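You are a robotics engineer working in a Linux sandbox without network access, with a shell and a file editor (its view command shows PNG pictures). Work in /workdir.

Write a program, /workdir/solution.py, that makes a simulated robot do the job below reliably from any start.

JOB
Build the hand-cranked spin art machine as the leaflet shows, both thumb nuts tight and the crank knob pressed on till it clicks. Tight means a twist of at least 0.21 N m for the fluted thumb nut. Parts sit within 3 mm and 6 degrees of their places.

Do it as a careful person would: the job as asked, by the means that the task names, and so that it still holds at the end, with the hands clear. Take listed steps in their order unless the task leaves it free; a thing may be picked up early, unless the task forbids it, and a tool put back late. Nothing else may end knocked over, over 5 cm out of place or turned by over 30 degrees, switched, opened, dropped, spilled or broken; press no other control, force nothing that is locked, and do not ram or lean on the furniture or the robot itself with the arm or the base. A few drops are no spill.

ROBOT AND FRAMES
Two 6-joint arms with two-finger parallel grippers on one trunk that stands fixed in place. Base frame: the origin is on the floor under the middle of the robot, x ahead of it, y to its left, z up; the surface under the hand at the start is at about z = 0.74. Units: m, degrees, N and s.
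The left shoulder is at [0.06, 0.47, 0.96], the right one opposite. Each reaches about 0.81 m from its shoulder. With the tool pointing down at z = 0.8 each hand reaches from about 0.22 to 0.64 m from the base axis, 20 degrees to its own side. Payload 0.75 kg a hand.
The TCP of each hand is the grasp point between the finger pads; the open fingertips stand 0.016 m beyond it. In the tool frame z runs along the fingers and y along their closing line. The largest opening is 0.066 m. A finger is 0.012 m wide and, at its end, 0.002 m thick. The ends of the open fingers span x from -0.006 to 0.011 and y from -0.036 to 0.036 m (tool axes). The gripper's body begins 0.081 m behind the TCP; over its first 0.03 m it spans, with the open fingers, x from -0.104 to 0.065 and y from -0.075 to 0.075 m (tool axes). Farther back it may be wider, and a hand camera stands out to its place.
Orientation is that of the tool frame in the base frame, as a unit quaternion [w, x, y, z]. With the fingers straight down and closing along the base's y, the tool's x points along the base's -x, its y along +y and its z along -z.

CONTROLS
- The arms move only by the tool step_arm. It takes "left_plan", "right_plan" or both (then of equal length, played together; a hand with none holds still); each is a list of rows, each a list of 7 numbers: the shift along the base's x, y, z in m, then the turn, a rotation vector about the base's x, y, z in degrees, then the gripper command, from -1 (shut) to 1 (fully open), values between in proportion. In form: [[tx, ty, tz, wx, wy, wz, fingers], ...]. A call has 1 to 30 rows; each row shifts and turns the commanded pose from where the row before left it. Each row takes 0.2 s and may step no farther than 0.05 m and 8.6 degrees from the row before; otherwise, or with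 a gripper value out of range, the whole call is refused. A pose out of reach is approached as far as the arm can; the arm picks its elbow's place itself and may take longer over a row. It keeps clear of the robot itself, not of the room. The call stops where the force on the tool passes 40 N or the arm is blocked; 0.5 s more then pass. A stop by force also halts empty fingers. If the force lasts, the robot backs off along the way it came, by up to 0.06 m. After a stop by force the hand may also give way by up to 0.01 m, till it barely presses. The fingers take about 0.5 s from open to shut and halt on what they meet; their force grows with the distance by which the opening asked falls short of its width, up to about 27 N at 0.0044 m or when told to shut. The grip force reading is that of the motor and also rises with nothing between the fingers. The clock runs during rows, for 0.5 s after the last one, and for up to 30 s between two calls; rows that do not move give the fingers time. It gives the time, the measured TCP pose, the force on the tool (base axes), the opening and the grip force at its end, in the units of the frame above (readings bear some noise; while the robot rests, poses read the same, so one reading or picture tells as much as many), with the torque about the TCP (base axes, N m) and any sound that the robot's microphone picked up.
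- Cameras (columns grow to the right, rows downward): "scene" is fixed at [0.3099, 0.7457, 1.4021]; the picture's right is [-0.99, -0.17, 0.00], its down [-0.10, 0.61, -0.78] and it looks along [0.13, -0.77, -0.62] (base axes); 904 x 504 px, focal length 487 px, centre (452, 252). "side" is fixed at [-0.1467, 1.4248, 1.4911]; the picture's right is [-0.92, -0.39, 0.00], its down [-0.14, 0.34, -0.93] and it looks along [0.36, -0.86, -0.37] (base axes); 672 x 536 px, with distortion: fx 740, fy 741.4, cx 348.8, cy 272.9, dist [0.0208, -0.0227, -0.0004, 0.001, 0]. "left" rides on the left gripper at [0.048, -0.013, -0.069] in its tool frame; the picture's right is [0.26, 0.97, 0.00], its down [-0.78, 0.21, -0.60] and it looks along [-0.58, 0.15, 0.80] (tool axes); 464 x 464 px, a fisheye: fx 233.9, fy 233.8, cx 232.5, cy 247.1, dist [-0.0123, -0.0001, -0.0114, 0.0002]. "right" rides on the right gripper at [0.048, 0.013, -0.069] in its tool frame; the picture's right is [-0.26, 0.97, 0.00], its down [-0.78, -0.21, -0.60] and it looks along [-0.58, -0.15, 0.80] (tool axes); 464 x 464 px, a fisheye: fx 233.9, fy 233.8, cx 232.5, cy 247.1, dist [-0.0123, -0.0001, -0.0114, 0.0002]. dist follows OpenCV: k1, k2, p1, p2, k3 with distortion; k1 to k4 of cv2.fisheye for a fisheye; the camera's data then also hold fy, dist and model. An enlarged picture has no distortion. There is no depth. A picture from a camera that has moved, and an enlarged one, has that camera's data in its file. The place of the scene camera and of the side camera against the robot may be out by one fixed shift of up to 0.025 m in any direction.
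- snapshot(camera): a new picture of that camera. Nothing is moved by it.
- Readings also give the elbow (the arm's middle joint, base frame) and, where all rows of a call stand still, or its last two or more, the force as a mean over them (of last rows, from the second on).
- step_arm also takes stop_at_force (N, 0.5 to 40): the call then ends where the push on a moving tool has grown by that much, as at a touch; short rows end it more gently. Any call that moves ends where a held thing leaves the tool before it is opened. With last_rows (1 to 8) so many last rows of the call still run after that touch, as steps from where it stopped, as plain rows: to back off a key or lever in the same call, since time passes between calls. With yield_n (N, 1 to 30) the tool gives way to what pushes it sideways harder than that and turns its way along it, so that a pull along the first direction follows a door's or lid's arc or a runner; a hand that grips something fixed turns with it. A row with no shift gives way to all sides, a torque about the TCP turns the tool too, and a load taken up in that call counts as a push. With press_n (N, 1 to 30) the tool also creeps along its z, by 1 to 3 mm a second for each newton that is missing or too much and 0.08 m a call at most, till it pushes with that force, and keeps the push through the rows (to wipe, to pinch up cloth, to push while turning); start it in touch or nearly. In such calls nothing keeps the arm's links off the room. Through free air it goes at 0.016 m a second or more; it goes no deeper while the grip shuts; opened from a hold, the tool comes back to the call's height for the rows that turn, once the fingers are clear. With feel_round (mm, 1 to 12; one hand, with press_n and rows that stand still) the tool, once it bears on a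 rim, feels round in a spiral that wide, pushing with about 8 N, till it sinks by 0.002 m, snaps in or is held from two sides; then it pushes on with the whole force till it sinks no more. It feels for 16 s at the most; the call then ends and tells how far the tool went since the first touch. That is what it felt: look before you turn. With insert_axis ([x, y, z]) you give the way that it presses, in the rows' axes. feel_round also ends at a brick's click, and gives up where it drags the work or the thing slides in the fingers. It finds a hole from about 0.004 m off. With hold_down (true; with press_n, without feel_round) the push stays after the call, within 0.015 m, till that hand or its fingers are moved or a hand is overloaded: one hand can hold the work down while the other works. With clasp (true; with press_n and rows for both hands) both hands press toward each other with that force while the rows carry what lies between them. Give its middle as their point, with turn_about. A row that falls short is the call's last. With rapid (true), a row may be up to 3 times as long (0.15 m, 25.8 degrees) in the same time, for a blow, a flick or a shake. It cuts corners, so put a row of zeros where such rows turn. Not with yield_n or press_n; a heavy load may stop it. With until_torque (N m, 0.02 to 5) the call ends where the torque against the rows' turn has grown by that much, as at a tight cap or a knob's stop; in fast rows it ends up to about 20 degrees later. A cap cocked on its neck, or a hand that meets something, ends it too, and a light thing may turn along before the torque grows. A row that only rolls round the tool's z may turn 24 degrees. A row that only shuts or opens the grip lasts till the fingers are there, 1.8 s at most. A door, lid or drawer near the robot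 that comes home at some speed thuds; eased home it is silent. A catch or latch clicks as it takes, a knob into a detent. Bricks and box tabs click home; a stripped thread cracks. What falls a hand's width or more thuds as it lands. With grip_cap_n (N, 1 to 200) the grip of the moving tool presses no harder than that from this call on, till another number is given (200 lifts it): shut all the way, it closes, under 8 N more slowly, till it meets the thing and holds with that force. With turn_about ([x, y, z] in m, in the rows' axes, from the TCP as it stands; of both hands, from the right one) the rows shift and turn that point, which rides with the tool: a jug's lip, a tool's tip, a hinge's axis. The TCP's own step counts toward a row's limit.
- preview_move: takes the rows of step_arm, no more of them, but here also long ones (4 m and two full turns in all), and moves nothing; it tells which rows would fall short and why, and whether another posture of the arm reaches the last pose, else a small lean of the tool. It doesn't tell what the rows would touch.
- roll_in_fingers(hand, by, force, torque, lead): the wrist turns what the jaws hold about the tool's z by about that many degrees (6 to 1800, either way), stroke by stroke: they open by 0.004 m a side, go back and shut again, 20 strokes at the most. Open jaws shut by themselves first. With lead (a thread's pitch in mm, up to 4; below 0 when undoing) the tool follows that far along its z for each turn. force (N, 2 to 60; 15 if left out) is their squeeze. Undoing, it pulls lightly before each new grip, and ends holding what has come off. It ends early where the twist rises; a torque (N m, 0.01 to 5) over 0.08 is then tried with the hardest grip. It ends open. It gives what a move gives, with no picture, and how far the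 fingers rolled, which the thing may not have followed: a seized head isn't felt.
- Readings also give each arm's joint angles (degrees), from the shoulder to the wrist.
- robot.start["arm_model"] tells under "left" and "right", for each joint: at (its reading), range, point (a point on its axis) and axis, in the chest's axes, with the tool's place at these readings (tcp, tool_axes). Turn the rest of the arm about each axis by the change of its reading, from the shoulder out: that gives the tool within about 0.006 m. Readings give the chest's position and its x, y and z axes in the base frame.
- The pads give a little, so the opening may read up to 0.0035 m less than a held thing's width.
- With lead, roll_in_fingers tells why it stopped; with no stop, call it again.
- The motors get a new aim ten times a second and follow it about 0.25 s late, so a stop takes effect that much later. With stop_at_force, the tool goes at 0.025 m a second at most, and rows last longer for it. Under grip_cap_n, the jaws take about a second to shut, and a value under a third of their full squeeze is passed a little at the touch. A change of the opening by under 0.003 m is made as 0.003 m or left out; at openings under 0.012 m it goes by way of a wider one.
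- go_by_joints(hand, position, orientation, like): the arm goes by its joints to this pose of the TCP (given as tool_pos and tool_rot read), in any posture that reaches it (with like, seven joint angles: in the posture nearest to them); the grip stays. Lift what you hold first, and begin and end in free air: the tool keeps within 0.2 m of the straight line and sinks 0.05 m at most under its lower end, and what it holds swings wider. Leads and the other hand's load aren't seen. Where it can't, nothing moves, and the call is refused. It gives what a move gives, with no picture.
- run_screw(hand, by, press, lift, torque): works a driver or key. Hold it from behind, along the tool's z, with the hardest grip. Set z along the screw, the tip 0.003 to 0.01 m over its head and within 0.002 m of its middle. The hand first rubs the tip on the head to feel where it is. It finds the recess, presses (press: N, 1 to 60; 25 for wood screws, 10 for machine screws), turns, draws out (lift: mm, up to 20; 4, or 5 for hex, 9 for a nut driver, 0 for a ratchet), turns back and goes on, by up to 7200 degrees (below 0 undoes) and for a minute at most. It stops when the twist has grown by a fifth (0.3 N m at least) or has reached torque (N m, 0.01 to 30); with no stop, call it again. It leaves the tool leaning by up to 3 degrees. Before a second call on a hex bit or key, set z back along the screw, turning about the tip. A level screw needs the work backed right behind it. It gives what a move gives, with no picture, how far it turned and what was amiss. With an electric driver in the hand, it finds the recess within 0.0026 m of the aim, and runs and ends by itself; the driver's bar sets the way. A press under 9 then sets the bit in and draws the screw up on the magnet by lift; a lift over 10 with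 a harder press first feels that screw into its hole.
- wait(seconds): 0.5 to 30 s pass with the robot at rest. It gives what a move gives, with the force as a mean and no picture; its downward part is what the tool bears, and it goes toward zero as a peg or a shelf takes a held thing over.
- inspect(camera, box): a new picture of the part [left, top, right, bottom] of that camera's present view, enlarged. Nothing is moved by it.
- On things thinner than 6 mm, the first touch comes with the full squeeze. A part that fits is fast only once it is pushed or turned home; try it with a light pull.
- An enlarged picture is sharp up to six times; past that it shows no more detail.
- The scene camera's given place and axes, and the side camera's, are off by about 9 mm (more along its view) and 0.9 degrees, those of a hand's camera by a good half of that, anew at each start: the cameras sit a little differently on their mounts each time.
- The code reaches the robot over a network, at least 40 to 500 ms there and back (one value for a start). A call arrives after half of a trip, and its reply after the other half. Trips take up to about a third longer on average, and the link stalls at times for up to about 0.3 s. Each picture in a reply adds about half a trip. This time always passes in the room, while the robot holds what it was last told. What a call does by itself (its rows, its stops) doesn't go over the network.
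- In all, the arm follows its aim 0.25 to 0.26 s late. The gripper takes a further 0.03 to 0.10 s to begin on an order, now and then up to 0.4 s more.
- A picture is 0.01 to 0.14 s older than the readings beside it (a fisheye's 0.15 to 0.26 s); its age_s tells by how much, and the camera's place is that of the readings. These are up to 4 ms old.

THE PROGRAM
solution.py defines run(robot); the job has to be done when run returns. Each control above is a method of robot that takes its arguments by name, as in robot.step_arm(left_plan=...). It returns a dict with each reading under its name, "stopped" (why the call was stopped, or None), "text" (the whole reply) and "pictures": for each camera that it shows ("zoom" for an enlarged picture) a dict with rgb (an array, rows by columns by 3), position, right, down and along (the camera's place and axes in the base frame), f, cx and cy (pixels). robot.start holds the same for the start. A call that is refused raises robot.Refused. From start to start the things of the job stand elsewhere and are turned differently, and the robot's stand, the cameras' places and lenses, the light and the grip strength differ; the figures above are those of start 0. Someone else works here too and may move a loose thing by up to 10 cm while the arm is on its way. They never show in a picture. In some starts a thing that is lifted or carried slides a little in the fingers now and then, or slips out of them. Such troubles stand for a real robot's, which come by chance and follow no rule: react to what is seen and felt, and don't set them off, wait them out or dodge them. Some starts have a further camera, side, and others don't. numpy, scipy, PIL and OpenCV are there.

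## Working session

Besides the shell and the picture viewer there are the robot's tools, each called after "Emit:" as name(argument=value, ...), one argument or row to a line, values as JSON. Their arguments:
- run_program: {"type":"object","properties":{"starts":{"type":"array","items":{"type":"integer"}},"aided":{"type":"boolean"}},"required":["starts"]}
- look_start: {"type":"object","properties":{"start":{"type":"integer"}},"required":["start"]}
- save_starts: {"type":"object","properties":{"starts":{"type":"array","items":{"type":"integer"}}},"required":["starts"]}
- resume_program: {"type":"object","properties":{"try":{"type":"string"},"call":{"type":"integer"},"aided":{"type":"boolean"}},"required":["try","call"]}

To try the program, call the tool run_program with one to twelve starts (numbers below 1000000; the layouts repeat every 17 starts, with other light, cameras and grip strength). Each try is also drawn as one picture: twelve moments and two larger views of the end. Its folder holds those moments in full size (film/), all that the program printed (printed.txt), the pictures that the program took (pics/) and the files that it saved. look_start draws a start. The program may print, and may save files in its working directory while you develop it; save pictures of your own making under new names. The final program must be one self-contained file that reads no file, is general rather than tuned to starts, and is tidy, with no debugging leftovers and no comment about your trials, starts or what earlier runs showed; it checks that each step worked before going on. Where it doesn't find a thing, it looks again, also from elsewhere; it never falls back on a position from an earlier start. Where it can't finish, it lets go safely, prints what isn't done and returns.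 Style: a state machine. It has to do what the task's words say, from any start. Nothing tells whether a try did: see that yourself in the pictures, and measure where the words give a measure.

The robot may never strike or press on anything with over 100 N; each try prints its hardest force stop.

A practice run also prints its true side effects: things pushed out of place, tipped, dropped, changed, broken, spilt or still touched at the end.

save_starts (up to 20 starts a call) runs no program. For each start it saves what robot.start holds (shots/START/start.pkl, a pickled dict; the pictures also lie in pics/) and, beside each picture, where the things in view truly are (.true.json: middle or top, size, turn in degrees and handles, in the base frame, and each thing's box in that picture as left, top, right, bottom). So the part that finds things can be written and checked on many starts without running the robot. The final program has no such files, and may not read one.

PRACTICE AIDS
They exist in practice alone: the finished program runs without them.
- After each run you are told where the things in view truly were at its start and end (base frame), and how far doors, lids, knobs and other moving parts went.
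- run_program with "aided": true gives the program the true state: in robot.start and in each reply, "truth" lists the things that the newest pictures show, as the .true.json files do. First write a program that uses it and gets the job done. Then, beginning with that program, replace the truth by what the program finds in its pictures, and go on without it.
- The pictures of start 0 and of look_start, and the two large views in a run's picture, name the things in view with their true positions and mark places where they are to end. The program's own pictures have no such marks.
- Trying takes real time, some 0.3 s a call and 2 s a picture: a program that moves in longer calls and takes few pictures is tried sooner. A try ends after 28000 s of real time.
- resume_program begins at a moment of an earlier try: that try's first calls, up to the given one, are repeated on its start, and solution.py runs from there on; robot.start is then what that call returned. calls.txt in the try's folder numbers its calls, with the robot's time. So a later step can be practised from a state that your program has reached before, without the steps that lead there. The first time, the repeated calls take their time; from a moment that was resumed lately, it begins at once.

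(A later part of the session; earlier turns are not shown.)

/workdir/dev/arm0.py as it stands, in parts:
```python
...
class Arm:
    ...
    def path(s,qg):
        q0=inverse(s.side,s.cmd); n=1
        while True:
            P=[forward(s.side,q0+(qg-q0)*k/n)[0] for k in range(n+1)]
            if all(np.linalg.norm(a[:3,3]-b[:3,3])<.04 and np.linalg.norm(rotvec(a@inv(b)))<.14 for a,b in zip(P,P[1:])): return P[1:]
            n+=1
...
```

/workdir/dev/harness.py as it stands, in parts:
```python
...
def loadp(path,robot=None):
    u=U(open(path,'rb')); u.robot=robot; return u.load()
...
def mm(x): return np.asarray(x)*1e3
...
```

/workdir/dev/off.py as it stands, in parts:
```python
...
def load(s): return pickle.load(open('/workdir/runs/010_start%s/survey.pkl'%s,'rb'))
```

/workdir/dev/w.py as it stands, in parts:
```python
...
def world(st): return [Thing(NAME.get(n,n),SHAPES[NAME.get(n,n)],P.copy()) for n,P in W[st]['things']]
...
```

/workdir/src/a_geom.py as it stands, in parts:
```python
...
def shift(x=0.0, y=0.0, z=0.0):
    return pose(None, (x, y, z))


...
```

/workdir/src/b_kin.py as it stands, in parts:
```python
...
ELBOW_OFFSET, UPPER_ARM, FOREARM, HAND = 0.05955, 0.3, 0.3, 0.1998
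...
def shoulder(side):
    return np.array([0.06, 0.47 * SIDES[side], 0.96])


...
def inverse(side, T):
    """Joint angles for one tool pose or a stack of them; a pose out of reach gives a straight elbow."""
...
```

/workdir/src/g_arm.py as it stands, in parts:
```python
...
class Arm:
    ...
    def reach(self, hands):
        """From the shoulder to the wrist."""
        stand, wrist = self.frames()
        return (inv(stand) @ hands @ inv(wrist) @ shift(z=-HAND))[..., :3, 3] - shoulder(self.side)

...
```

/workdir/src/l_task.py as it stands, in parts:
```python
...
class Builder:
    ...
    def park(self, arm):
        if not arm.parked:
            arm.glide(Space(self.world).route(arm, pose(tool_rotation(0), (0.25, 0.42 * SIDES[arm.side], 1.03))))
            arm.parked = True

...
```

View /workdir/runs/025_start10/film.png

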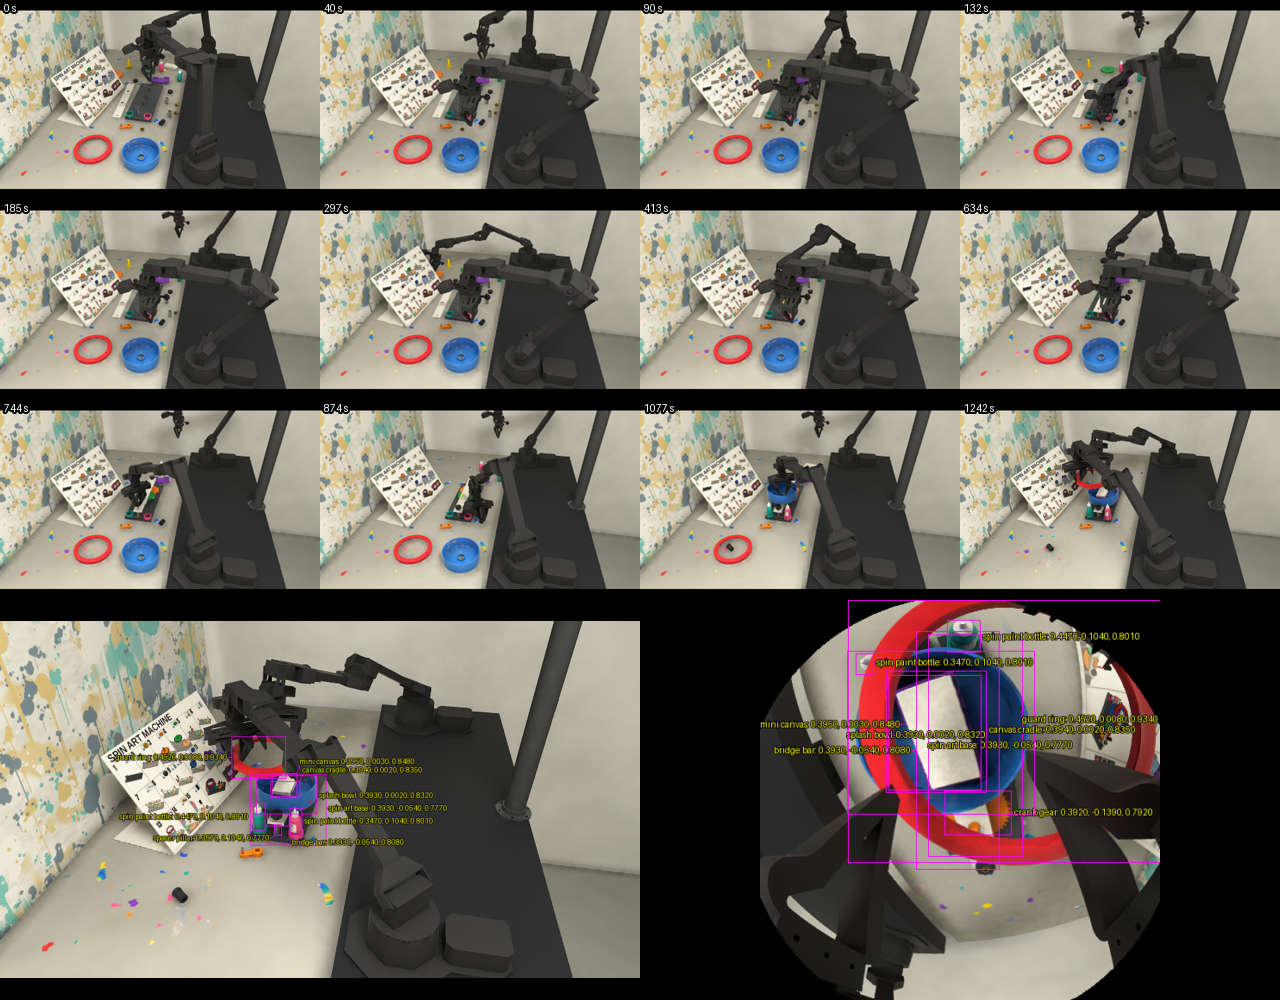

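```bash
cd /workdir; W=200 python3 dev/lg.py 025_start10 986 1004; grep -h -o "(row [0-9]*: [^)]*)" runs/025*/texts.txt | sed 's/row [0-9]*: //; s/short by.*//' | sort | uniq -c; grep -c "out of reach" runs/025*/texts.txt; grep "out of reach" runs/025*/texts.txt | cut -c1-260 | head -30
```

```text
986 obs r d [-0.1 0 0 0 0 0 ] base:94 bridge:76 bowl:90 cradle:76
986 alone canvas 96 [0.8 0.8 0 0.2 0.3 -0.2]
986 CHOOSE 16 ring
986 plan 0.4 left ring [546.6 357.3] lean 4 seat cpu 0.2
986 APPROACH 16 ring
990 obs l d [-0.2 -0.2 0.3 0 0 0. ] ring:91 knob:91
991 obs l d [0. -0.1 0 0 0 0. ] ring:92
991 plan 0.0 left ring [546.6 357.4] lean 4 seat cpu 0.2
991 TAKE 16 ring
993 home 3.1 in 2 [-1.6 -2.3 -2. -0.1 -0.3 -0.5]
997 obs l d [0. -0.2 0 0 0 0 ] ring:93
1001 home 1.2 in 3 [-1.1 -0.3 -0.8 0.2 -0.2 -0.1]
1003 home 1.2 in 1 [0.2 -0.7 -1.7 -0.1 -0.5 -0.3]
     19 (joint 5 at its end (1 is at the shoulder)
      2 (the arm can't take that pose from this posture; 
     34 (the arm is stretched; 
     21 (the arm would meet the other arm; 
     18 (the arm would meet the robot's body; 
runs/025_start0/texts.txt:0
runs/025_start10/texts.txt:21
runs/025_start12/texts.txt:1
runs/025_start2/texts.txt:61
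runs/025_start3/texts.txt:8
runs/025_start4/texts.txt:0
runs/025_start6/texts.txt:0
runs/025_start7/texts.txt:2
runs/025_start8/texts.txt:0
runs/025_start9/texts.txt:1
runs/025_start10/texts.txt:987 step_arm {} right hand out of reach, approached as far as the arm can: row 1 (row 1: the arm is stretched; short by 0.006 m and 0.0 degrees) | right joints allow a turn about the tool's z of: [30.0, -320.0] []
runs/025_start10/texts.txt:1009 step_arm {} left hand out of reach, approached as far as the arm can: row 15 (row 15: the arm would meet the other arm; short by 0.017 m and 1.0 degrees) | left joints allow a turn about the tool's z of: [170.0, -170.0] []
runs/025_start10/texts.txt:1014 step_arm {} left hand out of reach, approached as far as the arm can: row 14 (row 14: the arm would meet the other arm; short by 0.004 m and 0.0 degrees) | left joints allow a turn about the tool's z of: [170.0, -170.0] []
runs/025_start10/texts.txt:1017 step_arm {} left hand out of reach, approached as far as the arm can: row 1 (row 1: the arm would meet the other arm; short by 0.005 m and 0.0 degrees) | left joints allow a turn about the tool's z of: [0.0, -170.0] []
runs/025_start10/texts.txt:1018 step_arm {} left hand out of reach, approached as far as the arm can: row 1 (row 1: the arm would meet the other arm; short by 0.018 m and 0.0 degrees) | left joints allow a turn about the tool's z of: [0.0, -170.0] []
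runs/025_start10/texts.txt:1019 step_arm {} left hand out of reach, approached as far as the arm can: row 1 (row 1: the arm would meet the other arm; short by 0.008 m and 0.0 degrees) | left joints allow a turn about the tool's z of: [0.0, -170.0] []
runs/025_start10/texts.txt:1020 step_arm {} left hand out of reach, approached as far as the arm can: row 1 (row 1: the arm would meet the other arm; short by 0.005 m and 0.0 degrees) | left joints allow a turn about the tool's z of: [0.0, -170.0] []
runs/025_start10/texts.txt:1021 step_arm {} left hand out of reach, approached as far as the arm can: row 1 (row 1: the arm would meet the other arm; short by 0.005 m and 0.0 degrees) | left joints allow a turn about the tool's z of: [0.0, -170.0] []
runs/025_start10/texts.txt:1022 step_arm {} left hand out of reach, approached as far as the arm can: row 1 (row 1: the arm would meet the other arm; short by 0.005 m and 0.0 degrees) | left joints allow a turn about the tool's z of: [0.0, -170.0] []
runs/025_start10/texts.txt:1023 step_arm {} left hand out of reach, approached as far as the arm can: row 1 (row 1: the arm would meet the other arm; short by 0.004 m and 0.0 degrees) | left joints allow a turn about the tool's z of: [0.0, -170.0] []
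runs/025_start10/texts.txt:1024 step_arm {} left hand out of reach, approached as far as the arm can: row 1 (row 1: the arm would meet the other arm; short by 0.009 m and 0.0 degrees) | left joints allow a turn about the tool's z of: [0.0, -170.0] []
runs/025_start10/texts.txt:1025 step_arm {} left hand out of reach, approached as far as the arm can: row 1 (row 1: the arm would meet the other arm; short by 0.004 m and 1.0 degrees) | left joints allow a turn about the tool's z of: [0.0, -170.0] []
runs/025_start10/texts.txt:1026 step_arm {} left hand out of reach, approached as far as the arm can: row 1 (row 1: the arm would meet the other arm; short by 0.006 m and 0.0 degrees) | left joints allow a turn about the tool's z of: [0.0, -170.0] []
runs/025_start10/texts.txt:1028 step_arm {} left hand out of reach, approached as far as the arm can: row 3 (row 3: the arm would meet the other arm; short by 0.013 m and 1.0 degrees) | left joints allow a turn about the tool's z of: [20.0, -170.0] []
runs/025_start10/texts.txt:1032 step_arm {} left hand out of reach, approached as far as the arm can: row 2 (row 2: the arm would meet the other arm; short by 0.032 m and 3.0 degrees) | left joints allow a turn about the tool's z of: [170.0, -170.0] | stops so
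runs/025_start10/texts.txt:1033 step_arm {} left hand out of reach, approached as far as the arm can: row 2 (row 2: the arm would meet the other arm; short by 0.012 m and 2.0 degrees) | left joints allow a turn about the tool's z of: [0.0, -180.0] | stops so f
runs/025_start10/texts.txt:1034 step_arm {} left hand out of reach, approached as far as the arm can: row 1 (row 1: the arm would meet the other arm; short by 0.027 m and 2.0 degrees) | left joints allow a turn about the tool's z of: [0.0, -180.0] | stops so f
runs/025_start10/texts.txt:1038 step_arm {} left hand out of reach, approached as far as the arm can: row 1 (row 1: the arm is stretched; short by 0.018 m and 1.0 degrees) | left joints allow a turn about the tool's z of: [20.0, -10.0] | stops so far: 1, the h
runs/025_start10/texts.txt:1039 step_arm {} left hand out of reach, approached as far as the arm can: row 1 (row 1: the arm is stretched; short by 0.032 m and 2.0 degrees) | left joints allow a turn about the tool's z of: [20.0, 0.0] | stops so far: 1, the har
runs/025_start10/texts.txt:1040 step_arm {} left hand out of reach, approached as far as the arm can: row 1 (row 1: the arm is stretched; short by 0.008 m and 4.0 degrees) | left joints allow a turn about the tool's z of: [20.0, 0.0] | stops so far: 1, the har
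runs/025_start10/texts.txt:1041 step_arm {} left hand out of reach, approached as far as the arm can: row 1 (row 1: the arm is stretched; short by 0.004 m and 1.0 degrees) | left joints allow a turn about the tool's z of: [20.0, -180.0] | stops so far: 1, the 
runs/025_start12/texts.txt:875 step_arm {} right hand out of reach, approached as far as the arm can: row 1 (row 1: the arm is stretched; short by 0.006 m and 2.0 degrees) | right joints allow a turn about the tool's z of: [30.0, -320.0] []
runs/025_start2/texts.txt:984 step_arm {} left hand out of reach, approached as far as the arm can: row 4 (row 4: the arm is stretched; short by 0.012 m and 7.0 degrees) | left joints allow a turn about the tool's z of: [90.0, -260.0] []
runs/025_start2/texts.txt:988 step_arm {} left hand out of reach, approached as far as the arm can: row 1 (row 1: the arm is stretched; short by 0.018 m and 4.0 degrees) | left joints allow a turn about the tool's z of: [90.0, -250.0] []
runs/025_start2/texts.txt:990 step_arm {} left hand out of reach, approached as far as the arm can: row 2 (row 2: the arm is stretched; short by 0.031 m and 1.0 degrees) | left joints allow a turn about the tool's z of: [80.0, -260.0] []
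runs/025_start2/texts.txt:991 step_arm {} left hand out of reach, approached as far as the arm can: row 1 (row 1: the arm is stretched; short by 0.033 m and 1.0 degrees) | left joints allow a turn about the tool's z of: [80.0, -260.0] []
runs/025_start2/texts.txt:993 step_arm {} left hand out of reach, approached as far as the arm can: row 3 (row 3: the arm is stretched; short by 0.015 m and 7.0 degrees) | left joints allow a turn about the tool's z of: [90.0, -250.0] []
runs/025_start2/texts.txt:994 step_arm {} left hand out of reach, approached as far as the arm can: row 3 (row 3: the arm is stretched; short by 0.018 m and 5.0 degrees) | left joints allow a turn about the tool's z of: [100.0, -250.0] []
runs/025_start2/texts.txt:998 step_arm {} left hand out of reach, approached as far as the arm can: row 1 (row 1: the arm is stretched; short by 0.009 m and 3.0 degrees) | left joints allow a turn about the tool's z of: [100.0, -240.0] []
runs/025_start2/texts.txt:999 step_arm {} right hand out of reach, approached as far as the arm can: row 10 (row 10: the arm would meet the other arm; short by 0.029 m and 5.0 degrees) | right joints allow a turn about the tool's z of: [30.0, 0.0] []
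```

```bash
cd /workdir; sed -n '984,990p' runs/025_start10/calls.txt | cut -c1-600; for s in 12 3 7 9; do grep "out of reach" runs/025_start$s/texts.txt | cut -c1-190; done;  grep "out of reach" runs/025_start2/texts.txt | cut -c1-170 | awk 'NR%6==1'; W=200 python3 dev/lg.py 025_start2 956 1000
```

```text
984 1184.5 s wait
985 1184.5 s snapshot
986 1184.6 s inspect
987 1186.5 s step_arm
988 1190.2 s step_arm
989 1191.2 s wait
990 1191.3 s snapshot
875 step_arm {} right hand out of reach, approached as far as the arm can: row 1 (row 1: the arm is stretched; short by 0.006 m and 2.0 degrees) | right joints allow a turn about the tool's 
907 step_arm {} left hand out of reach, approached as far as the arm can: row 1 (row 1: the arm is stretched; short by 0.007 m and 0.0 degrees) | left joints allow a turn about the tool's z 
928 step_arm {} right hand out of reach, approached as far as the arm can: row 17 (row 17: the arm would meet the other arm; short by 0.018 m and 5.0 degrees) | right joints allow a turn abo
932 step_arm {} right hand out of reach, approached as far as the arm can: row 2 (row 2: the arm is stretched; short by 0.032 m and 4.0 degrees) | right joints allow a turn about the tool's 
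933 step_arm {} right hand out of reach, approached as far as the arm can: row 1 (row 1: the arm is stretched; short by 0.029 m and 6.0 degrees) | right joints allow a turn about the tool's 
934 step_arm {} right hand out of reach, approached as far as the arm can: row 1 (row 1: the arm is stretched; short by 0.002 m and 6.0 degrees) | right joints allow a turn about the tool's 
937 step_arm {} right hand out of reach, approached as far as the arm can: row 1 (row 1: the arm is stretched; short by 0.047 m and 2.0 degrees) | right joints allow a turn about the tool's 
949 step_arm {} right hand out of reach, approached as far as the arm can: row 1 (row 1: the arm would meet the other arm; short by 0.01 m and 4.0 degrees) | right joints allow a turn about 
951 step_arm {} right hand out of reach, approached as far as the arm can: row 1 (row 1: the arm would meet the other arm; short by 0.004 m and 3.0 degrees) | right joints allow a turn about
611 step_arm {} left hand out of reach, approached as far as the arm can: row 1 (row 1: the arm can't take that pose from this posture; short by 0.0 m and 3.0 degrees) | left joints allow a 
830 step_arm {} right hand out of reach, approached as far as the arm can: row 1 (row 1: the arm is stretched; short by 0.015 m and 1.0 degrees) | right joints allow a turn about the tool's 
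572 step_arm {} right hand out of reach, approached as far as the arm can: row 1 (row 1: the arm can't take that pose from this posture; short by 0.0 m and 3.0 degrees) | right joints allow 
984 step_arm {} left hand out of reach, approached as far as the arm can: row 4 (row 4: the arm is stretched; short by 0.012 m and 7.0 degrees) | left joints allow a turn
998 step_arm {} left hand out of reach, approached as far as the arm can: row 1 (row 1: the arm is stretched; short by 0.009 m and 3.0 degrees) | left joints allow a turn
1020 step_arm {} right hand out of reach, approached as far as the arm can: row 1 (row 1: joint 5 at its end (1 is at the shoulder); short by 0.045 m and 6.0 degrees) | r
1034 step_arm {} right hand out of reach, approached as far as the arm can: row 1 (row 1: joint 5 at its end (1 is at the shoulder); short by 0.048 m and 6.0 degrees) | r
1048 step_arm {} right hand out of reach, approached as far as the arm can: row 1 (row 1: joint 5 at its end (1 is at the shoulder); short by 0.045 m and 2.0 degrees) | r
1063 step_arm {} right hand out of reach, approached as far as the arm can: row 1 (row 1: joint 5 at its end (1 is at the shoulder); short by 0.044 m and 6.0 degrees) | r
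1081 step_arm {} right hand out of reach, approached as far as the arm can: row 1 (row 1: joint 5 at its end (1 is at the shoulder); short by 0.042 m and 2.0 degrees) | r
1097 step_arm {} right hand out of reach, approached as far as the arm can: row 1 (row 1: joint 5 at its end (1 is at the shoulder); short by 0.047 m and 4.0 degrees) | r
1109 step_arm {} right hand out of reach, approached as far as the arm can: row 1 (row 1: the arm is stretched; short by 0.044 m and 1.0 degrees) | right joints allow a t
1119 step_arm {} left hand out of reach, approached as far as the arm can: row 2 (row 2: the arm would meet the robot's body; short by 0.02 m and 4.0 degrees) | left join
1130 step_arm {} left hand out of reach, approached as far as the arm can: row 1 (row 1: the arm would meet the robot's body; short by 0.026 m and 5.0 degrees) | left joi
956 obs l d [0 0 0.2 0.1 0 0. ] base:89 bridge:95 bowl:82
956 alone ring 77 [-0.4 0.3 -0.5 -0.2 -0.1 0 ]
956 CHOOSE 17 crank arm
956 SCOUT 17 crank arm
960 obs r d [0.1 -0.3 0.1 0 0 0 ] base:99 bridge:92 bowl:87 ring:63
961 square True 0.86 5.5 vs base -2.7
961 CHOOSE 17 crank arm
961 plan 5.8 left crank arm [453.3 219.4] lean 4 spot [241.7 -106.2] cpu 1.1
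961 APPROACH 17 crank arm
965 obs l d [0.6 -0.2 0 0. 0 0 ] crank arm:82
966 obs l d [0. -0.1 -0.2 0.1 0 0 ] crank arm:82
966 plan 5.5 left crank arm [453.2 219.3] lean 4 spot [241.7 -106.2] cpu 1.2
966 TAKE 17 crank arm
968 home 3.9 in 2 [-1.6 2.9 -1.6 1.6 -0.9 -0.3]
972 obs l d [0.4 0.1 0.4 0 0. 0 ] crank arm:79
976 home 1.3 in 3 [-0.1 0.9 -1.8 0.1 -1. 0.2]
982 hold True 83 moved(tool) [0 0 0.6 0.2 0.2 -1.2] open 26.2
982 CARRY 17 crank arm
984 SET_DOWN 17 crank arm
987 hold True 75 moved(tool) [-0.1 0 0 0.1 -0.2 0 ] open 26.2
989 sink to 5.0 [54.1 33.5 115.8 -0.9 4.4 37.4]
991 feed to 0.0 False (52.8 36.2|159.5)(52.2 36.4|162.0) [-1. 4.4 38.4] F [1. -2.2 -6.9]
991 RELEASE 17 crank arm
996 obs l d [-0.8 0.9 0 0.2 0.1 0.1] base:85
996 obs l d [0.2 0.4 0.4 0.1 0.1 -0.1] knob:96 ~crank arm:32
996 doubted crank arm [241.7 -106.2]
997 found [] missing ['crank arm']
997 CHOOSE 17 crank arm
997 SEARCH 17 crank arm
```

```bash
cd /workdir; cat > dev/q3.py <<'E'
from harness import *
import harness
B,name=loadp('/workdir/runs/%s/ck/%s.pkl'%(sys.argv[1],sys.argv[2]))
W=B.world; a=W.arms[sys.argv[3]]
def send(s,aims,**o):
    print('q now',s.q,'aim',inverse(s.side,s.aim), 'reach %.4f'%np.linalg.norm(s.reach(s.hand)))
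    for x in aims: print(inverse(s.side,x),mm(x[:3,3]),'%.4f'%np.linalg.norm((x@shift(z=-HAND))[:3,3]-shoulder(s.side)))
Arm.send=send
a.parked=False
B.park(a)
E
cd dev; python3 q3.py 025_start10 986 right | head -8; python3 q3.py 025_start3 902 left | head -8; cd ..; sed -n 40,54p src/b_kin.py; python3 - <<'E'
import pickle
s=pickle.load(open('/workdir/shots/0/start.pkl','rb'))
print(s['arm_model']['left'])
E
```

```text
q now [ 53.1  55.   29.7   4.1  94.5 145.2] aim [ 53.1  50.6  37.5   4.2  88.9 147. ] reach 0.5981
[ 52.8  53.7  26.6   4.5  96.9 146.5] [399.1   3.5 940.9] 0.6004
[ 51.   50.1  26.9   4.3  99.2 140.6] [409.7 -14.7 975. ] 0.6002
[ 48.4  44.1  36.4   4.2  96.  132. ] [420.8 -41.9 985.1] 0.5913
[ 45.9  38.2  44.3   4.   93.9 123.7] [427.1 -70.8 999.2] 0.5808
[ 43.5  32.7  51.1   3.9  92.5 115.7] [ 430.2 -100.2 1013.2] 0.5695
[ 41.1  27.5  57.4   3.8  91.5 107.8] [ 430.1 -129.9 1026.5] 0.5573
[38.7 22.2 63.7  3.7 90.5 99.8] [ 426.9 -160.2 1037.9] 0.5434
q now [46.4 47.4 49.5 -0.6 69.  -5.3] aim [46.2 43.5 54.   0.1 64.3 -7.8] reach 0.5722
[46.1 42.9 50.   0.5 68.1 -8.2] [483.4  27.5 934.6] 0.5715
[44.5 39.5 53.1  0.5 70.2 -7.1] [483.3  51.2 948.9] 0.5658
[42.4 34.4 59.4  0.7 69.5 -5.9] [483.7  80.8 963.1] 0.5532
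[40.2 29.3 65.2  0.6 70.5 -4.8] [478.4 113.4 975.9] 0.5399
[38.2 24.4 70.5  0.7 71.1 -3.7] [471.6 143.6 989.3] 0.5265
[36.1 19.4 75.6  0.6 72.  -2.6] [ 462.5  173.6 1002.1] 0.5128
[34.1 14.5 80.7  0.7 72.8 -1.5] [ 450.4  203.1 1013. ] 0.4979
    yaw, out, high = np.arctan2(d[..., 1], d[..., 0]), np.hypot(d[..., 0], d[..., 1]), d[..., 2]
    upper, crook = np.hypot(ELBOW_OFFSET, UPPER_ARM), np.arctan2(ELBOW_OFFSET, UPPER_ARM)
    bend = np.arccos(np.clip((out ** 2 + high ** 2 - upper ** 2 - FOREARM ** 2) / (2 * upper * FOREARM), -1, 1))
    first = np.arctan2(out, high) - np.arctan2(FOREARM * np.sin(bend), upper + FOREARM * np.cos(bend))
    cy, sy = np.cos(yaw)[..., None], np.sin(yaw)[..., None]
    cp, sp = np.cos(first + bend)[..., None], np.sin(first + bend)[..., None]
    ahead = cy * R[..., 0, :] + sy * R[..., 1, :]
    x, y, z = cp * ahead - sp * R[..., 2, :], cy * R[..., 1, :] - sy * R[..., 0, :], sp * ahead + cp * R[..., 2, :]
    return np.degrees(np.stack([-s * yaw, first - crook, bend + crook, -s * np.arctan2(y[..., 2], x[..., 2]),
                                np.arccos(np.clip(z[..., 2], -1, 1)), -s * np.arctan2(z[..., 1], -z[..., 0])], -1))


def tool_rotation(heading, lean=0.0):
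    """Fingers down and leaning toward the heading, which is also the way that the hand's camera faces."""
    return rot_z(heading) @ rot([0, np.radians(180 - lean), 0])
{'at': [52.32, 18.38, 0.01, 67.24, 0.12, 95.32, 52.05], 'range': [[-175.0, 175.0], [-104.0, 70.0], [0.0, 0.0], [2.0, 178.0], [-175.0, 175.0], [-105.0, 126.0], [-175.0, 175.0]], 'point': [[0.06, 0.47, -0.048], [0.06, 0.47, 0.0], [0.06, 0.47, 0.0], [0.1524, 0.3504, 0.2659], [0.2743, 0.1926, 0.2812], [0.3352, 0.1137, 0.2888], [0.334, 0.1149, 0.1841]], 'axis': [[0.0, 0.0, -1.0], [0.7914, 0.6113, 0.0], [0.0, 0.0, 0.0], [0.7914, 0.6113, 0.0], [-0.6095, 0.7891, -0.0763], [0.7915, 0.6111, -0.0021], [0.0117, -0.0116, 0.9999]], 'slides': [False, False, False, False, False, False, False], 'tcp': [0.333, 0.116, 0.0891], 'tool_axes': [[-0.9999, 0.004, 0.0109], [0.0041, 0.9999, 0.0116], [-0.0109, 0.0116, -0.9999]]}
```

```bash
cd /workdir; head -4 runs/025_start10/calls.txt; grep go_by runs/025_start10/calls.txt | head; cat > dev/q4.py <<'E'
from harness import *
import glob
for run in sys.argv[1:]:
  last=None
  for n in sorted(int(os.path.basename(f)[:-4]) for f in glob.glob('/workdir/runs/%s/ck/*.pkl'%run)):
    B,name=loadp('/workdir/runs/%s/ck/%d.pkl'%(run,n))
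    if name=='choose' and B.done!=last and B.done>=7:
        last=B.done
        print(run[4:],n,B.done,*[(a.lead.mean(0)) for a in B.world.arms.values()])
E
cd dev; python3 q4.py 025_start10 025_start3 025_start8
```

```text
1 0.8 s go_by_joints
2 1.5 s go_by_joints
3 4.8 s step_arm
4 7.2 s step_arm
1 0.8 s go_by_joints
2 1.5 s go_by_joints
start10 393 7 [-0.3  0.1 -0.   0.  -0.  -0.2] [-0.2 -0.1  0.  -0.  -0.2 -0.1]
start10 429 8 [-0.  -0.   0.3 -0.  -0.3  0.2] [-0.4  0.1  0.  -0.  -0.1 -0.4]
start10 485 9 [-0.1  0.1  0.2 -0.  -0.3  0.1] [-0.2 -0.1  0.1  0.3 -0.  -0.4]
start10 564 10 [-0.1  0.1  0.2 -0.  -0.3  0.1] [-0.3 -0.1  0.2  0.3 -0.1 -0.3]
start10 693 11 [ 0.   0.1  0.1 -0.1  0.   0.5] [ 0.1  0.   1.  -0.8 -0.9  2.4]
start10 802 12 [ 0.6 -1.   3.4 -1.2 -3.4 -1.5] [-0.9  0.   1.3  1.3 -0.8  0.4]
start10 847 13 [ 0.6 -0.8  3.  -1.2 -3.  -1.6] [-0.3 -0.3  0.8  1.2 -0.2  0.8]
start10 905 14 [ 0.5 -1.5  4.4 -1.1 -3.9 -1.7] [-0.7 -0.1  1.   1.2 -0.2  0.4]
start10 951 15 [ 0.7 -1.1  4.  -1.1 -3.5 -1.8] [-0.   0.3  0.4  0.7  0.5  1.2]
start10 986 16 [ 0.7 -1.1  4.  -1.1 -3.5 -1.8] [-0.3 -0.5  1.7  0.4 -1.7  0.9]
start3 370 7 [ 0.1  0.2 -0.1  0.1  0.3  0.1] [ 0.  -0.3  0.1  0.2 -0.3 -0.4]
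start3 406 8 [ 0.1 -0.  -0.4  0.1  0.2  0.1] [ 0.  -0.2  0.2  0.  -0.1 -0.2]
start3 473 9 [ 0.3  0.1 -0.3  0.1  0.4  0.3] [ 0.  -0.4  0.9  0.1 -0.7 -0.4]
start3 555 10 [ 0.3  0.1 -0.3  0.1  0.4  0.3] [-0.  -0.2  0.7  0.1 -0.3  0.4]
start3 668 11 [ 0.2 -0.1 -0.4  0.   0.2  0.3] [-0.4  0.8  0.5 -0.1 -0.2  1.5]
start3 771 12 [-0.3 -1.7  5.   0.8 -4.9 -2.7] [-0.9  0.6  0.9  1.2 -0.5  0.8]
start3 841 13 [-0.2 -1.1  4.   0.7 -4.1 -2.6] [-0.8  0.7  0.7  0.9 -0.5  0.8]
start3 902 14 [-0.2 -1.5  4.4  1.1 -4.6 -2.9] [-0.8  0.7  0.7  0.9 -0.5  0.8]
start8 325 7 [ 0.1  0.1 -0.1  0.1  0.1  0. ] [ 0.  -0.2 -0.   0.2 -0.   0. ]
start8 365 8 [ 0.1  0.  -0.6 -0.1  0.4  0.1] [-0.2 -0.1 -0.1  0.2  0.1 -0.1]
start8 428 9 [ 0.2  0.2 -0.4 -0.1  0.2  0.3] [-0.  -0.  -0.3  0.2  0.6  0.1]
start8 512 10 [ 0.2  0.2 -0.4 -0.1  0.2  0.3] [-0.1 -0.1 -0.   0.2  0.2 -0.3]
start8 683 11 [ 0.2 -0.1 -0.2 -0.1 -0.   0.2] [ 0.1 -0.1  1.2  0.  -1.6  1.6]
start8 763 12 [-1.1  0.5  1.6  1.4 -1.5 -1.4] [ 0.1 -0.1  0.6 -0.2  0.4  2.2]
start8 806 13 [-0.4  0.3  1.3  1.2 -1.1 -0.9] [-0.3  0.1  0.7  0.1  0.3  1.8]
start8 841 14 [-0.2  0.1  1.   0.9 -0.8 -0.7] [-0.3  0.1  0.7  0.1  0.3  1.8]
start8 880 15 [-0.6  0.4  1.3  0.9 -1.  -1.1] [ 0.3 -0.3  1.6 -0.5 -0.6  2.3]
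start8 913 16 [-0.6  0.4  1.3  0.9 -1.  -1.1] [ 0.3  0.2  0.5 -0.6 -0.3  2.5]
start8 963 17 [-0.5 -1.3  4.   1.5 -3.3 -0.8] [-0.1  0.3  0.6 -0.6 -0.2  2.1]
start8 1043 18 [-0.5  0.   2.9  0.9 -3.2 -0.9] [ 0.5  0.3  0.3 -1.  -0.4  3.1]
start8 1140 19 [-0.3  0.3  1.9  0.7 -2.2 -0.9] [-0.2  0.3  0.5 -0.   0.2  2.1]
```

```bash
cd /workdir; W=150 python3 dev/lg.py 025_start9 550 584; echo; W=150 python3 dev/lg.py 025_start2 490 564 '!|roll|alone|SETB|TAKE|TIGH|hold'; echo;  W=150 python3 dev/lg.py 025_start7 583 615 '!|roll|alone|SETB|TAKE|TIGH|hold'
```

```text
553 home 1.3 in 2 [0.2 0 -0.2 0.6 -1.1 0.2]
555 roll 314 -> 153.7 twist 0.02 open 27.8 [1.1 1.3 3. ]
558 home 0.9 in 1 [0.2 0.7 0.6 0 -0.4 -0.2]
560 roll 314 -> 153.4 twist -0.03 open 27.8 [1.3 2. 1.8]
563 home 0.6 in 1 [0.5 0 0.4 -0.2 0 0.1]
565 ! step_arm | stopped in row 22 (right hand): the torque grew by the amount asked; the commanded pose is now the measured one [([0.3913, -0.2307, 0
567 roll 1 -> 5.2 twist 0.02 open 27.8 [-2.5 -0.8 1.6]
568 roll 1 -> 5.1 twist 0.20 open 27.8 [-2.5 -0.9 1.6]
569 roll 1 -> 5.6 twist 0.36 open 27.8 [-2.5 -1. 1.7]
570 roll 1 -> 6.1 twist 0.44 open 27.8 [-2.5 -1. 1.7]
573 CHECK 9 nut
576 obs r d [0. 0 0 0 0 0.] base:80 bridge:71
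576 alone nut 69 [0 -0.1 0.1 -0.5 0.1 -6.8]
576 alone nut 82 [-0.8 -0.1 -3.9 0.1 0.5 -15.1]
580 obs r d [0.1 0.2 0.1 0 0 0 ] base:81 bridge:78
580 alone nut 65 [-0.3 -0.5 0 -1.6 0.9 -1.7]
580 alone nut 83 [-0.8 -0.7 -3.9 -0.3 0.3 -16.2]
584 obs r d [0 0.1 0.1 0 0 0 ] base:89 bridge:84
584 alone nut 66 [-0.1 -0.3 0.3 -0.6 0.2 -7.4]
584 alone nut 82 [-1.2 0 -3.8 0.1 0.4 -15.8]
584 SETBACK the nut is not in its seat
584 END done 9 real 1223 cpu 49 rss 162

491 roll 315 -> 153.0 twist -0.01 open 27.7 [1.2 6.2 1.8]
497 ! step_arm | stopped in row 18 (right hand): the torque grew by the amount asked; the commanded pose is now the measured one [([0.3819, -0.2147, 0
499 roll 1 -> -26.1 twist 0.00 open 27.7 [-4.1 -6. 0.5]
500 roll 1 -> -26.0 twist 0.15 open 27.7 [-4.1 -6. 0.5]
501 roll 1 -> -26.0 twist 0.45 open 27.7 [-4.2 -6. 0.5]
508 ! step_arm | stopped in row 5 (right hand): the held thing left the tool; the commanded pose is now the measured one [([0.3991, -0.2111, 0.8365], 
510 roll 1 -> -126.9 twist 0.10 open 0.0 [17.8 0.3 12.7]
511 roll 1 -> -125.4 twist -0.09 open 0.0 [18.7 0.7 14. ]
512 roll 1 -> -124.4 twist 0.05 open 0.0 [19. 1.6 15.5]
513 roll 1 -> -123.1 twist 0.05 open 0.0 [18.8 1.8 15.6]
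514 roll 1 -> -122.3 twist 0.10 open 0.0 [18.8 1.9 15.8]
515 roll 1 -> -120.4 twist 0.04 open 0.0 [19. 1.7 15.9]
516 roll 1 -> -119.9 twist 0.08 open 0.0 [18.8 2. 16.1]
517 roll 1 -> -117.9 twist 0.03 open 0.0 [19.3 1.3 16.2]
518 roll 1 -> -117.3 twist 0.06 open 0.0 [18.9 1.9 16.3]
519 roll 1 -> -116.2 twist 0.08 open 0.0 [19. 1.8 16.3]
525 alone nut 75 [-1. 0.1 0.4 1. -1.1 -3.6]
525 alone nut 74 [-0.8 -0.1 -5.5 0.8 -1.4 -3.5]
525 SETBACK the nut is not in its seat
532 TAKE 9 nut
539 TIGHTEN 9 nut
540 ! step_arm | stopped in row 3 (right hand): the torque grew by the amount asked; the commanded pose is now the measured one [([0.3807, -0.2116, 0.
542 roll 1 -> -92.9 twist 0.06 open 29.6 [-1.6 0 -0.5]
543 roll 1 -> -92.9 twist 0.16 open 29.6 [-1.5 -0.1 -0.5]
544 roll 1 -> -92.8 twist 0.29 open 29.6 [-1.6 0 -0.4]
545 roll 1 -> -92.6 twist 0.45 open 29.6 [-1.6 -0.1 -0.5]
552 ! step_arm | stopped in row 7 (right hand): the torque grew by the amount asked; the commanded pose is now the measured one [([0.3813, -0.2118, 0.
554 roll 1 -> -100.0 twist -0.19 open 27.7 [-1.1 -0.2 2.1]
555 roll 1 -> -99.8 twist 0.04 open 27.7 [-1. -0.2 2.2]
556 roll 1 -> -99.7 twist 0.28 open 27.7 [-1. -0.3 2.2]
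557 roll 1 -> -99.6 twist 0.36 open 27.7 [-1.1 -0.3 2.3]
558 roll 1 -> -99.3 twist 0.49 open 27.7 [-1. -0.3 2.3]
564 alone nut 72 [0. -0.4 1.2 0.4 -0.8 -9.1]
564 alone nut 75 [0 -0.4 -4.4 0.6 -0.5 -9.2]

588 ! step_arm | stopped in row 19 (left hand): the torque grew by the amount asked; the commanded pose is now the measured one [([0.3537, 0.2502, 0.8
590 roll 1 -> -17.2 twist 0.11 open 28.1 [-3.1 0.6 1.3]
591 roll 1 -> -17.2 twist 0.27 open 28.1 [-3.1 0.7 1.3]
592 roll 1 -> -16.3 twist 0.28 open 28.1 [-3.1 0.7 1.3]
593 roll 1 -> -15.4 twist 0.30 open 28.1 [-3.1 0.7 1.3]
594 roll 1 -> -14.3 twist 0.39 open 28.1 [-3. 0.7 1.3]
595 roll 1 -> -13.3 twist 0.37 open 28.1 [-3. 0.6 1.3]
596 roll 1 -> -12.2 twist 0.41 open 28.1 [-3. 0.6 1.3]
603 ! step_arm | stopped in row 3 (left hand): the torque grew by the amount asked; the commanded pose is now the measured one [([0.3569, 0.2456, 0.83
605 roll 1 -> -143.5 twist -0.10 open 28.1 [-0.3 -2.3 6.2]
606 roll 1 -> -143.4 twist 0.16 open 28.1 [-0.3 -2.4 6.2]
607 roll 1 -> -143.3 twist 0.27 open 28.1 [-0.2 -2.4 6.2]
608 roll 1 -> -143.1 twist 0.39 open 28.1 [-0.3 -2.4 6.2]
609 roll 1 -> -142.3 twist 0.52 open 28.1 [-0.3 -2.3 6.1]
615 alone nut 71 [-0.1 0.5 -0.2 0.6 -0.6 -11.1]
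615 alone nut 69 [0.5 0 -4.7 0.8 -1.2 -10.5]
```

```bash
cd /workdir; W=230 python3 dev/lg.py 025_start9 278 376 'hold|feed|sink|SETB|alone|home|squ'; echo; W=230 python3 dev/lg.py 025_start2 228 271 'hold|feed|sink|SETB|alone|home'; echo;  W=230 python3 dev/lg.py 025_start6 400 457 'hold|feed|sink|SETB|alone|home'
```

```text
278 hold True 90 moved(tool) [0.1 0 1.2 0 0.1 1.2] open 20.0
279 sink to 29.0 [1.5 1.2 31.1 0.4 -0.2 -0.1]
282 home 1.6 in 3 [1.5 0.1 0.9 -0.1 0 0 ]
290 feed to 19.0 True (-0.6 -0.8|27.2)(-0.4 -0.6|24.6)(-0.0 -0.0|22.5)(-0.2 0.1|21.6)(-0.1 -0.1|20.6)(0.0 -0.1|20.5)(-0.1 -0.2|20.2)(-0.2 -0.2|17.9) [-0.7 0.8 -0.1] F [-13.9 -18.2 3.4]
291 sink to 2.0 [1.7 1.2 15.7 0.5 -0.3 -0.1]
298 feed to 1.0 False (1.6 1.1|15.7)(1.6 1.1|15.7)(1.4 1.1|15.9)(1.7 0.9|15.7)(1.5 1.3|15.7)(2.0 1.0|15.7)(1.3 1.3|15.6) [0.7 -1.3 8.3] F [4.6 5.8 2.1]
298 SETBACK the spindle gear does not go home
303 hold True 90 moved(tool) [2.6 -0.2 -0.2 0.4 5.4 0 ] open 20.0
304 sink to 33.0 [-0.2 -1.2 27. -0.3 0.3 0.2]
305 home 0.5 in 1 [0 0.4 -0.4 0.1 0.2 -0.1]
309 feed to 19.0 True (-0.2 -0.0|24.4)(-0.2 -0.1|23.1)(-0.1 -0.3|22.6)(-0.1 -0.3|20.0) [0.5 -0.1 0 ] F [6.2 8. -1. ]
310 sink to 2.0 [-0.2 -0.2 7. 0.2 0 0.2]
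317 feed to 1.0 False (-0.2 -0.1|7.0)(-0.0 -0.1|6.9)(-0.1 -0.2|6.9)(0.1 -0.1|6.7)(0.0 -0.3|6.5)(0.0 0.3|6.5)(0.2 -0.2|6.4) [-0.7 -0.9 8.3] F [-3.7 -5.7 4.7]
317 SETBACK the spindle gear does not go home
322 hold True 90 moved(tool) [0.3 -0.1 -0.1 0.2 0.7 0 ] open 20.0
323 sink to 33.0 [0.4 -1.3 31.2 -0.3 0 0.1]
324 sink to 29.0 [-1.4 -1.4 26.7 -0.1 0.1 0.1]
326 home 0.8 in 2 [0.1 0.4 1.4 0.3 -0.1 -0.1]
339 feed to 19.0 True (1.1 0.9|27.2)(1.1 0.9|27.2)(0.1 0.1|25.4)(0.1 0.1|25.2)(0.2 0.1|24.9)(0.1 0.2|25.0)(0.1 0.2|24.9)(-0.3 -0.5|23.6)(0.1 0.0|21.6)(0.1 0.1|21.6)(0.2 0.1|21.3)(0.2 0.1|21.0)(-0.1 0.2|18.2) [-0.6 0.7 -0.2] F [-9.
340 sink to 2.0 [2. 1.4 15.1 0.3 -0.1 0.2]
347 feed to 1.0 False (1.6 1.0|15.1)(1.5 1.2|15.5)(1.5 1.1|15.3)(1.6 1.0|15.5)(1.6 1.3|15.4)(1.8 1.0|15.4)(1.4 1.1|15.3) [-1.1 -0.5 7.7] F [-4.8 -5.7 3.5]
347 SETBACK the spindle gear does not go home
352 hold True 92 moved(tool) [2.1 0 -0.6 0 4.2 0.3] open 20.0
353 sink to 33.0 [1. -0.6 30.3 -0.1 -0.1 -0.2]
355 home 0.8 in 2 [-0.6 0.2 0.7 0.2 0.3 -0.1]
361 feed to 19.0 True (0.9 1.2|30.0)(-0.9 -1.7|26.1)(0.8 0.7|26.0)(-0.3 -0.4|23.6)(-0.3 -0.4|21.5)(-0.1 -0.3|19.5) [1.1 -0.5 -0.1] F [6.6 9.8 -1.2]
362 sink to 2.0 [0. 0.1 6.4 -0.1 -0.1 0.3]
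371 feed to 1.0 True (0.1 0.1|6.4)(0.1 -0.0|6.3)(0.2 -0.2|5.3)(0.3 0.1|4.8)(-0.1 0.2|3.8)(-0.0 0.2|3.7)(0.1 -0.0|3.1)(0.1 -0.1|2.3)(-0.2 0.1|1.9) [0 -0.1 0.6] F [-1.3 -1.4 3.2]
376 alone spindle gear 85 [-0.3 -0.2 0.2 0.1 -0.1 0.6]

229 hold True 81 moved(tool) [0.1 0 -0.1 -0.1 0.1 0 ] open 20.4
230 sink to 33.0 [0.4 0.7 33.5 0 -0.2 0 ]
231 sink to 29.0 [0.1 -0.6 28.5 0.1 0.1 -0.1]
237 feed to 19.0 True (-0.5 0.0|26.1)(-0.1 -0.2|25.6)(-0.4 -0.5|23.4)(-0.2 -0.6|21.9)(0.1 -0.2|21.1)(0.1 -0.5|19.8) [-0.1 0.3 -0.1] F [-4.7 -5.2 2.7]
238 sink to 2.0 [0.2 0.3 5.8 0.2 0 0.1]
245 feed to 1.0 False (0.1 0.2|5.9)(0.2 0.2|5.9)(0.1 0.3|5.9)(0.1 0.4|5.9)(0.1 0.2|5.8)(0.1 0.4|5.8)(0.2 -0.2|5.5) [-0.4 -0.6 8.9] F [-1.7 -1.8 8. ]
245 SETBACK the double gear does not go home
250 hold True 79 moved(tool) [0.4 -0.1 -0.1 0.2 0.8 0 ] open 20.4
251 sink to 33.0 [0.1 -1.3 30.3 -0.3 -0.1 0.2]
253 home 0.8 in 2 [0.6 -0.1 0.8 0.1 -0.3 0.1]
262 feed to 19.0 True (-0.2 -1.3|27.2)(-1.3 0.6|25.4)(-0.3 -0.0|23.8)(-0.2 0.1|23.6)(-0.1 -0.2|22.8)(-0.2 -0.2|22.1)(-0.3 -0.5|20.6)(-0.3 -0.5|20.5)(-0.2 -0.5|19.2) [0.6 -0.2 0.1] F [-8.7 -11.8 2.8]
263 sink to 2.0 [0.1 0.1 4.1 0.2 0 0 ]
266 feed to 1.0 True (0.1 0.2|4.0)(0.2 -0.0|3.1)(-0.0 0.0|1.4) [0.2 0 -0.1] F [-3.8 -4.4 1.5]
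271 alone double gear 82 [0.1 0 -0.5 0 0. 0.1]

403 feed to 31.0 True (0.7 -0.8|35.8)(-2.3 -0.0|34.2)(0.9 -1.0|35.4)(-0.6 -1.9|35.4)(-1.1 0.6|28.8) [0.3 0.1 1.6] F [15.2 -13.8 -5.6]
406 hold True 70 moved(tool) [0. 0 -0.1 0.1 0.1 0 ] open 27.2
407 sink to 25.0 [1.2 -2.3 29.9 -0.3 -0.4 0.1]
410 home 1.4 in 3 [-0.1 0.2 -1.7 0.1 0.3 -0.2]
417 feed to 15.0 True (0.5 1.1|20.7)(1.0 0.4|19.3)(0.9 -1.5|18.7)(0.2 -1.0|18.5)(0.6 0.3|17.4)(1.7 -1.6|18.0)(-0.4 0.9|16.0) [-0.1 0.3 -0.4] F [7.2 -6.3 -0.7]
418 sink to 2.0 [0.6 -0.9 5.7 -0.1 -0.2 -0.1]
426 feed to 1.0 False (0.6 -0.5|4.8)(0.7 -0.6|4.7)(1.0 -0.9|4.7)(1.0 -0.8|4.6)(1.1 -0.8|4.7)(1.1 -1.0|4.9)(1.2 -0.9|4.7)(1.2 -0.9|4.8) [-0.2 -0.3 0.2] F [1.9 -0.3 7.2]
426 SETBACK the bridge does not go home
431 hold True 70 moved(tool) [0.1 -0.2 -0.1 0.2 0.1 0.1] open 27.2
432 sink to 41.0 [-0.1 -0.3 41.5 -0.3 0 0 ]
438 feed to 31.0 True (-0.3 -0.3|41.3)(1.0 1.0|41.2)(-0.7 -0.9|37.4)(0.4 0.2|36.4)(-0.4 0.5|33.3)(-1.7 0.0|31.1) [0 0.2 0 ] F [-8.8 7.7 1. ]
441 hold True 71 moved(tool) [0.1 0 0.1 0 0.1 0 ] open 27.2
442 sink to 29.0 [-0.6 0.3 29. 0.2 0.1 0 ]
443 sink to 25.0 [0.4 -1.3 25.8 -0.2 -0.2 -0.1]
444 home 0.4 in 1 [-0.1 -0.1 0.1 -0.1 0.1 -0.1]
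450 feed to 15.0 True (-0.1 -0.4|23.3)(0.5 0.2|20.5)(-0.2 0.2|18.4)(0.9 -0.7|18.9)(0.7 1.3|17.1)(-0.9 0.9|13.7) [0.1 0.2 -0.1] F [5.7 -6. -0.4]
451 sink to 2.0 [0.4 0.2 3. -0.1 -0.2 0 ]
452 feed to 1.0 True (-0.3 -0.0|1.1) [-0.2 0.2 0.2] F [-9.8 7.8 1.3]
457 alone bridge 90 [-0.2 -0.2 0.7 0.1 0 0.3]
```

```bash
cd /workdir; W=170 python3 dev/lg.py 025_start2 434 492 'plan|hold|feed|roll|home'; echo; W=230 python3 dev/lg.py 025_start7 1003 1112 'plan|hold|feed|sink|SETB|alone|found|push|^[0-9]+ [A-Z]'
```

```text
435 plan 0.0 right nut [316. -602.3] lean 0 seat cpu 0.3
441 home 0.8 in 1 [-0.5 0.4 -1.1 0.3 0 0.3]
447 hold True 87 moved(tool) [1.6 0.1 -0.8 -0.3 1.5 -0.1] open 29.4
451 hold True 86 moved(tool) [0.2 0 -0.1 0 0.2 -0.3] open 29.4
460 feed to 7.0 False (0.8 0.2|13.1)(0.3 -0.0|10.8)(0.7 0.3|9.7)(0.3 0.2|8.5)(0.3 0.2|8.4)(0.2 0.1|8.5)(0.3 0.1|8.5) [-0.2 0.2 0.1] F [-7.5 -6.4 6.7]
461 roll 159 -> 153.5 twist 0.01 open 27.7 [1.3 0.9 7.3]
464 home 0.9 in 1 [0.6 -0.6 0.4 0 0 0.3]
466 roll 315 -> 153.6 twist -0.01 open 27.7 [1.7 4. 8. ]
469 home 0.9 in 1 [0.4 0.7 0 0.2 -0.3 0.3]
471 roll 315 -> 153.0 twist -0.00 open 27.7 [2.2 5.2 5.4]
475 roll 315 -> 153.3 twist 0.03 open 27.7 [1.8 4.4 4.4]
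479 home 1.3 in 2 [1. 0.5 0 0.6 0 0 ]
481 roll 315 -> 153.3 twist 0.01 open 27.7 [1.1 5.2 3.8]
485 roll 315 -> 153.4 twist 0.02 open 27.7 [0.6 4.6 3.1]
489 home 1.5 in 2 [0.8 1.1 0.8 0.6 -0.1 -0.1]
491 roll 315 -> 153.0 twist -0.01 open 27.7 [1.2 6.2 1.8]

1003 alone crank arm 88 [-0.3 0.1 0.1 0.7 0.2 0.1]
1003 plan 8.0 left knob [410. 324.4] lean 23 spot [526.5 -6.6] cpu 1.2
1007 plan 7.9 left knob [410. 324.4] lean 36 spot [556.6 53.3] cpu 1.2
1022 hold True 91 moved(tool) [0.1 0 0.3 0 0.7 -0.2] open 20.7
1026 hold True 91 moved(tool) [-0.2 0 0.2 0 0.4 0.2] open 20.7
1027 sink to 5.0 [-1. 1.2 0.8 0 0.4 0 ]
1027 feed to 0.0 True [0. 0.4 0 ] F [7.4 -4.2 3. ]
1033 plan 3.8 right knob [558.5 54.2] lean 52 seat cpu 1.2
1038 plan 3.4 right knob [559.2 53.4] lean 52 seat cpu 1.2
1059 hold True 64 moved(tool) [1.9 -0.2 -0.6 0.1 -0.6 0.1] open 20.0
1063 hold False 50 moved(tool) [0. 0 0. 0 0. 0.] open 19.6
1064 sink to 23.8 [-1.9 1.1 24.6 -0.2 -3.4 -1.2]
1065 sink to 19.8 [-0.1 -0.5 20.1 -0.1 -2.9 -1.3]
1086 feed to 9.8 True (0.2 -0.5|15.2)(0.3 0.8|14.5)(0.1 0.7|14.5)(0.4 0.7|14.4)(0.2 0.7|14.4)(0.2 0.7|14.4)(0.1 0.7|14.3)(0.2 0.6|14.3)(0.1 0.5|14.2)(0.3 0.7|14.2)(-1.5 2.0|11.8)(-1.1 2.0|11.8)(-1.2 2.1|11.7)(-1.2 2.0|11.7)(-1.1 1
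1088 feed to 3.0 False (-0.4 1.5|10.7)(-0.3 1.7|10.6) [1.2 -1.4 -2. ] F [-0.9 -1. 8. ]
1094 alone knob 14 [-1. -0.4 -2.3 0 -0.3 0 ]
1094 alone knob 13 [-1.5 -0.8 -4.8 -0.6 -2.2 0.3]
1094 alone knob 9 [-0.2 -0.8 -1.5 1.2 0.2 -0.2]
1097 alone knob 16 [-1.1 -0.2 -2.9 -1. -0.6 0.1]
1097 alone knob 12 [-1.5 -0.6 -5.7 0.1 -1.9 0.3]
1097 alone knob 8 [0.1 -0.3 -1.1 0.7 0.7 0.1]
1101 alone knob 23 [-1. -0.4 -6.3 -0.8 -2.2 0.5]
1101 alone knob 8 [0.6 -0.4 0.9 0.9 1.6 0 ]
1101 alone knob 8 [0.1 0.1 0.6 -0.1 0.6 0 ]
1105 alone knob 23 [-0.9 -2.2 -2.5 0.1 -1.4 0 ]
1105 alone knob 13 [-0.2 -1.1 -0.9 2. 0.1 0 ]
1105 alone knob 13 [0.4 -0.3 2.9 0.5 1.4 0 ]
1105 SETBACK the knob is not in its seat
1112 found [('knob', 74, (166, -24))] missing []
1112 SETBACK the knob can't be taken
```

```bash
cd /workdir/dev; python3 fv.py 025_start7 1059:hold:1 1063:hold:1 1063:hold:0 1094:obs 1112:obs:0
```

```text
(no output)
```

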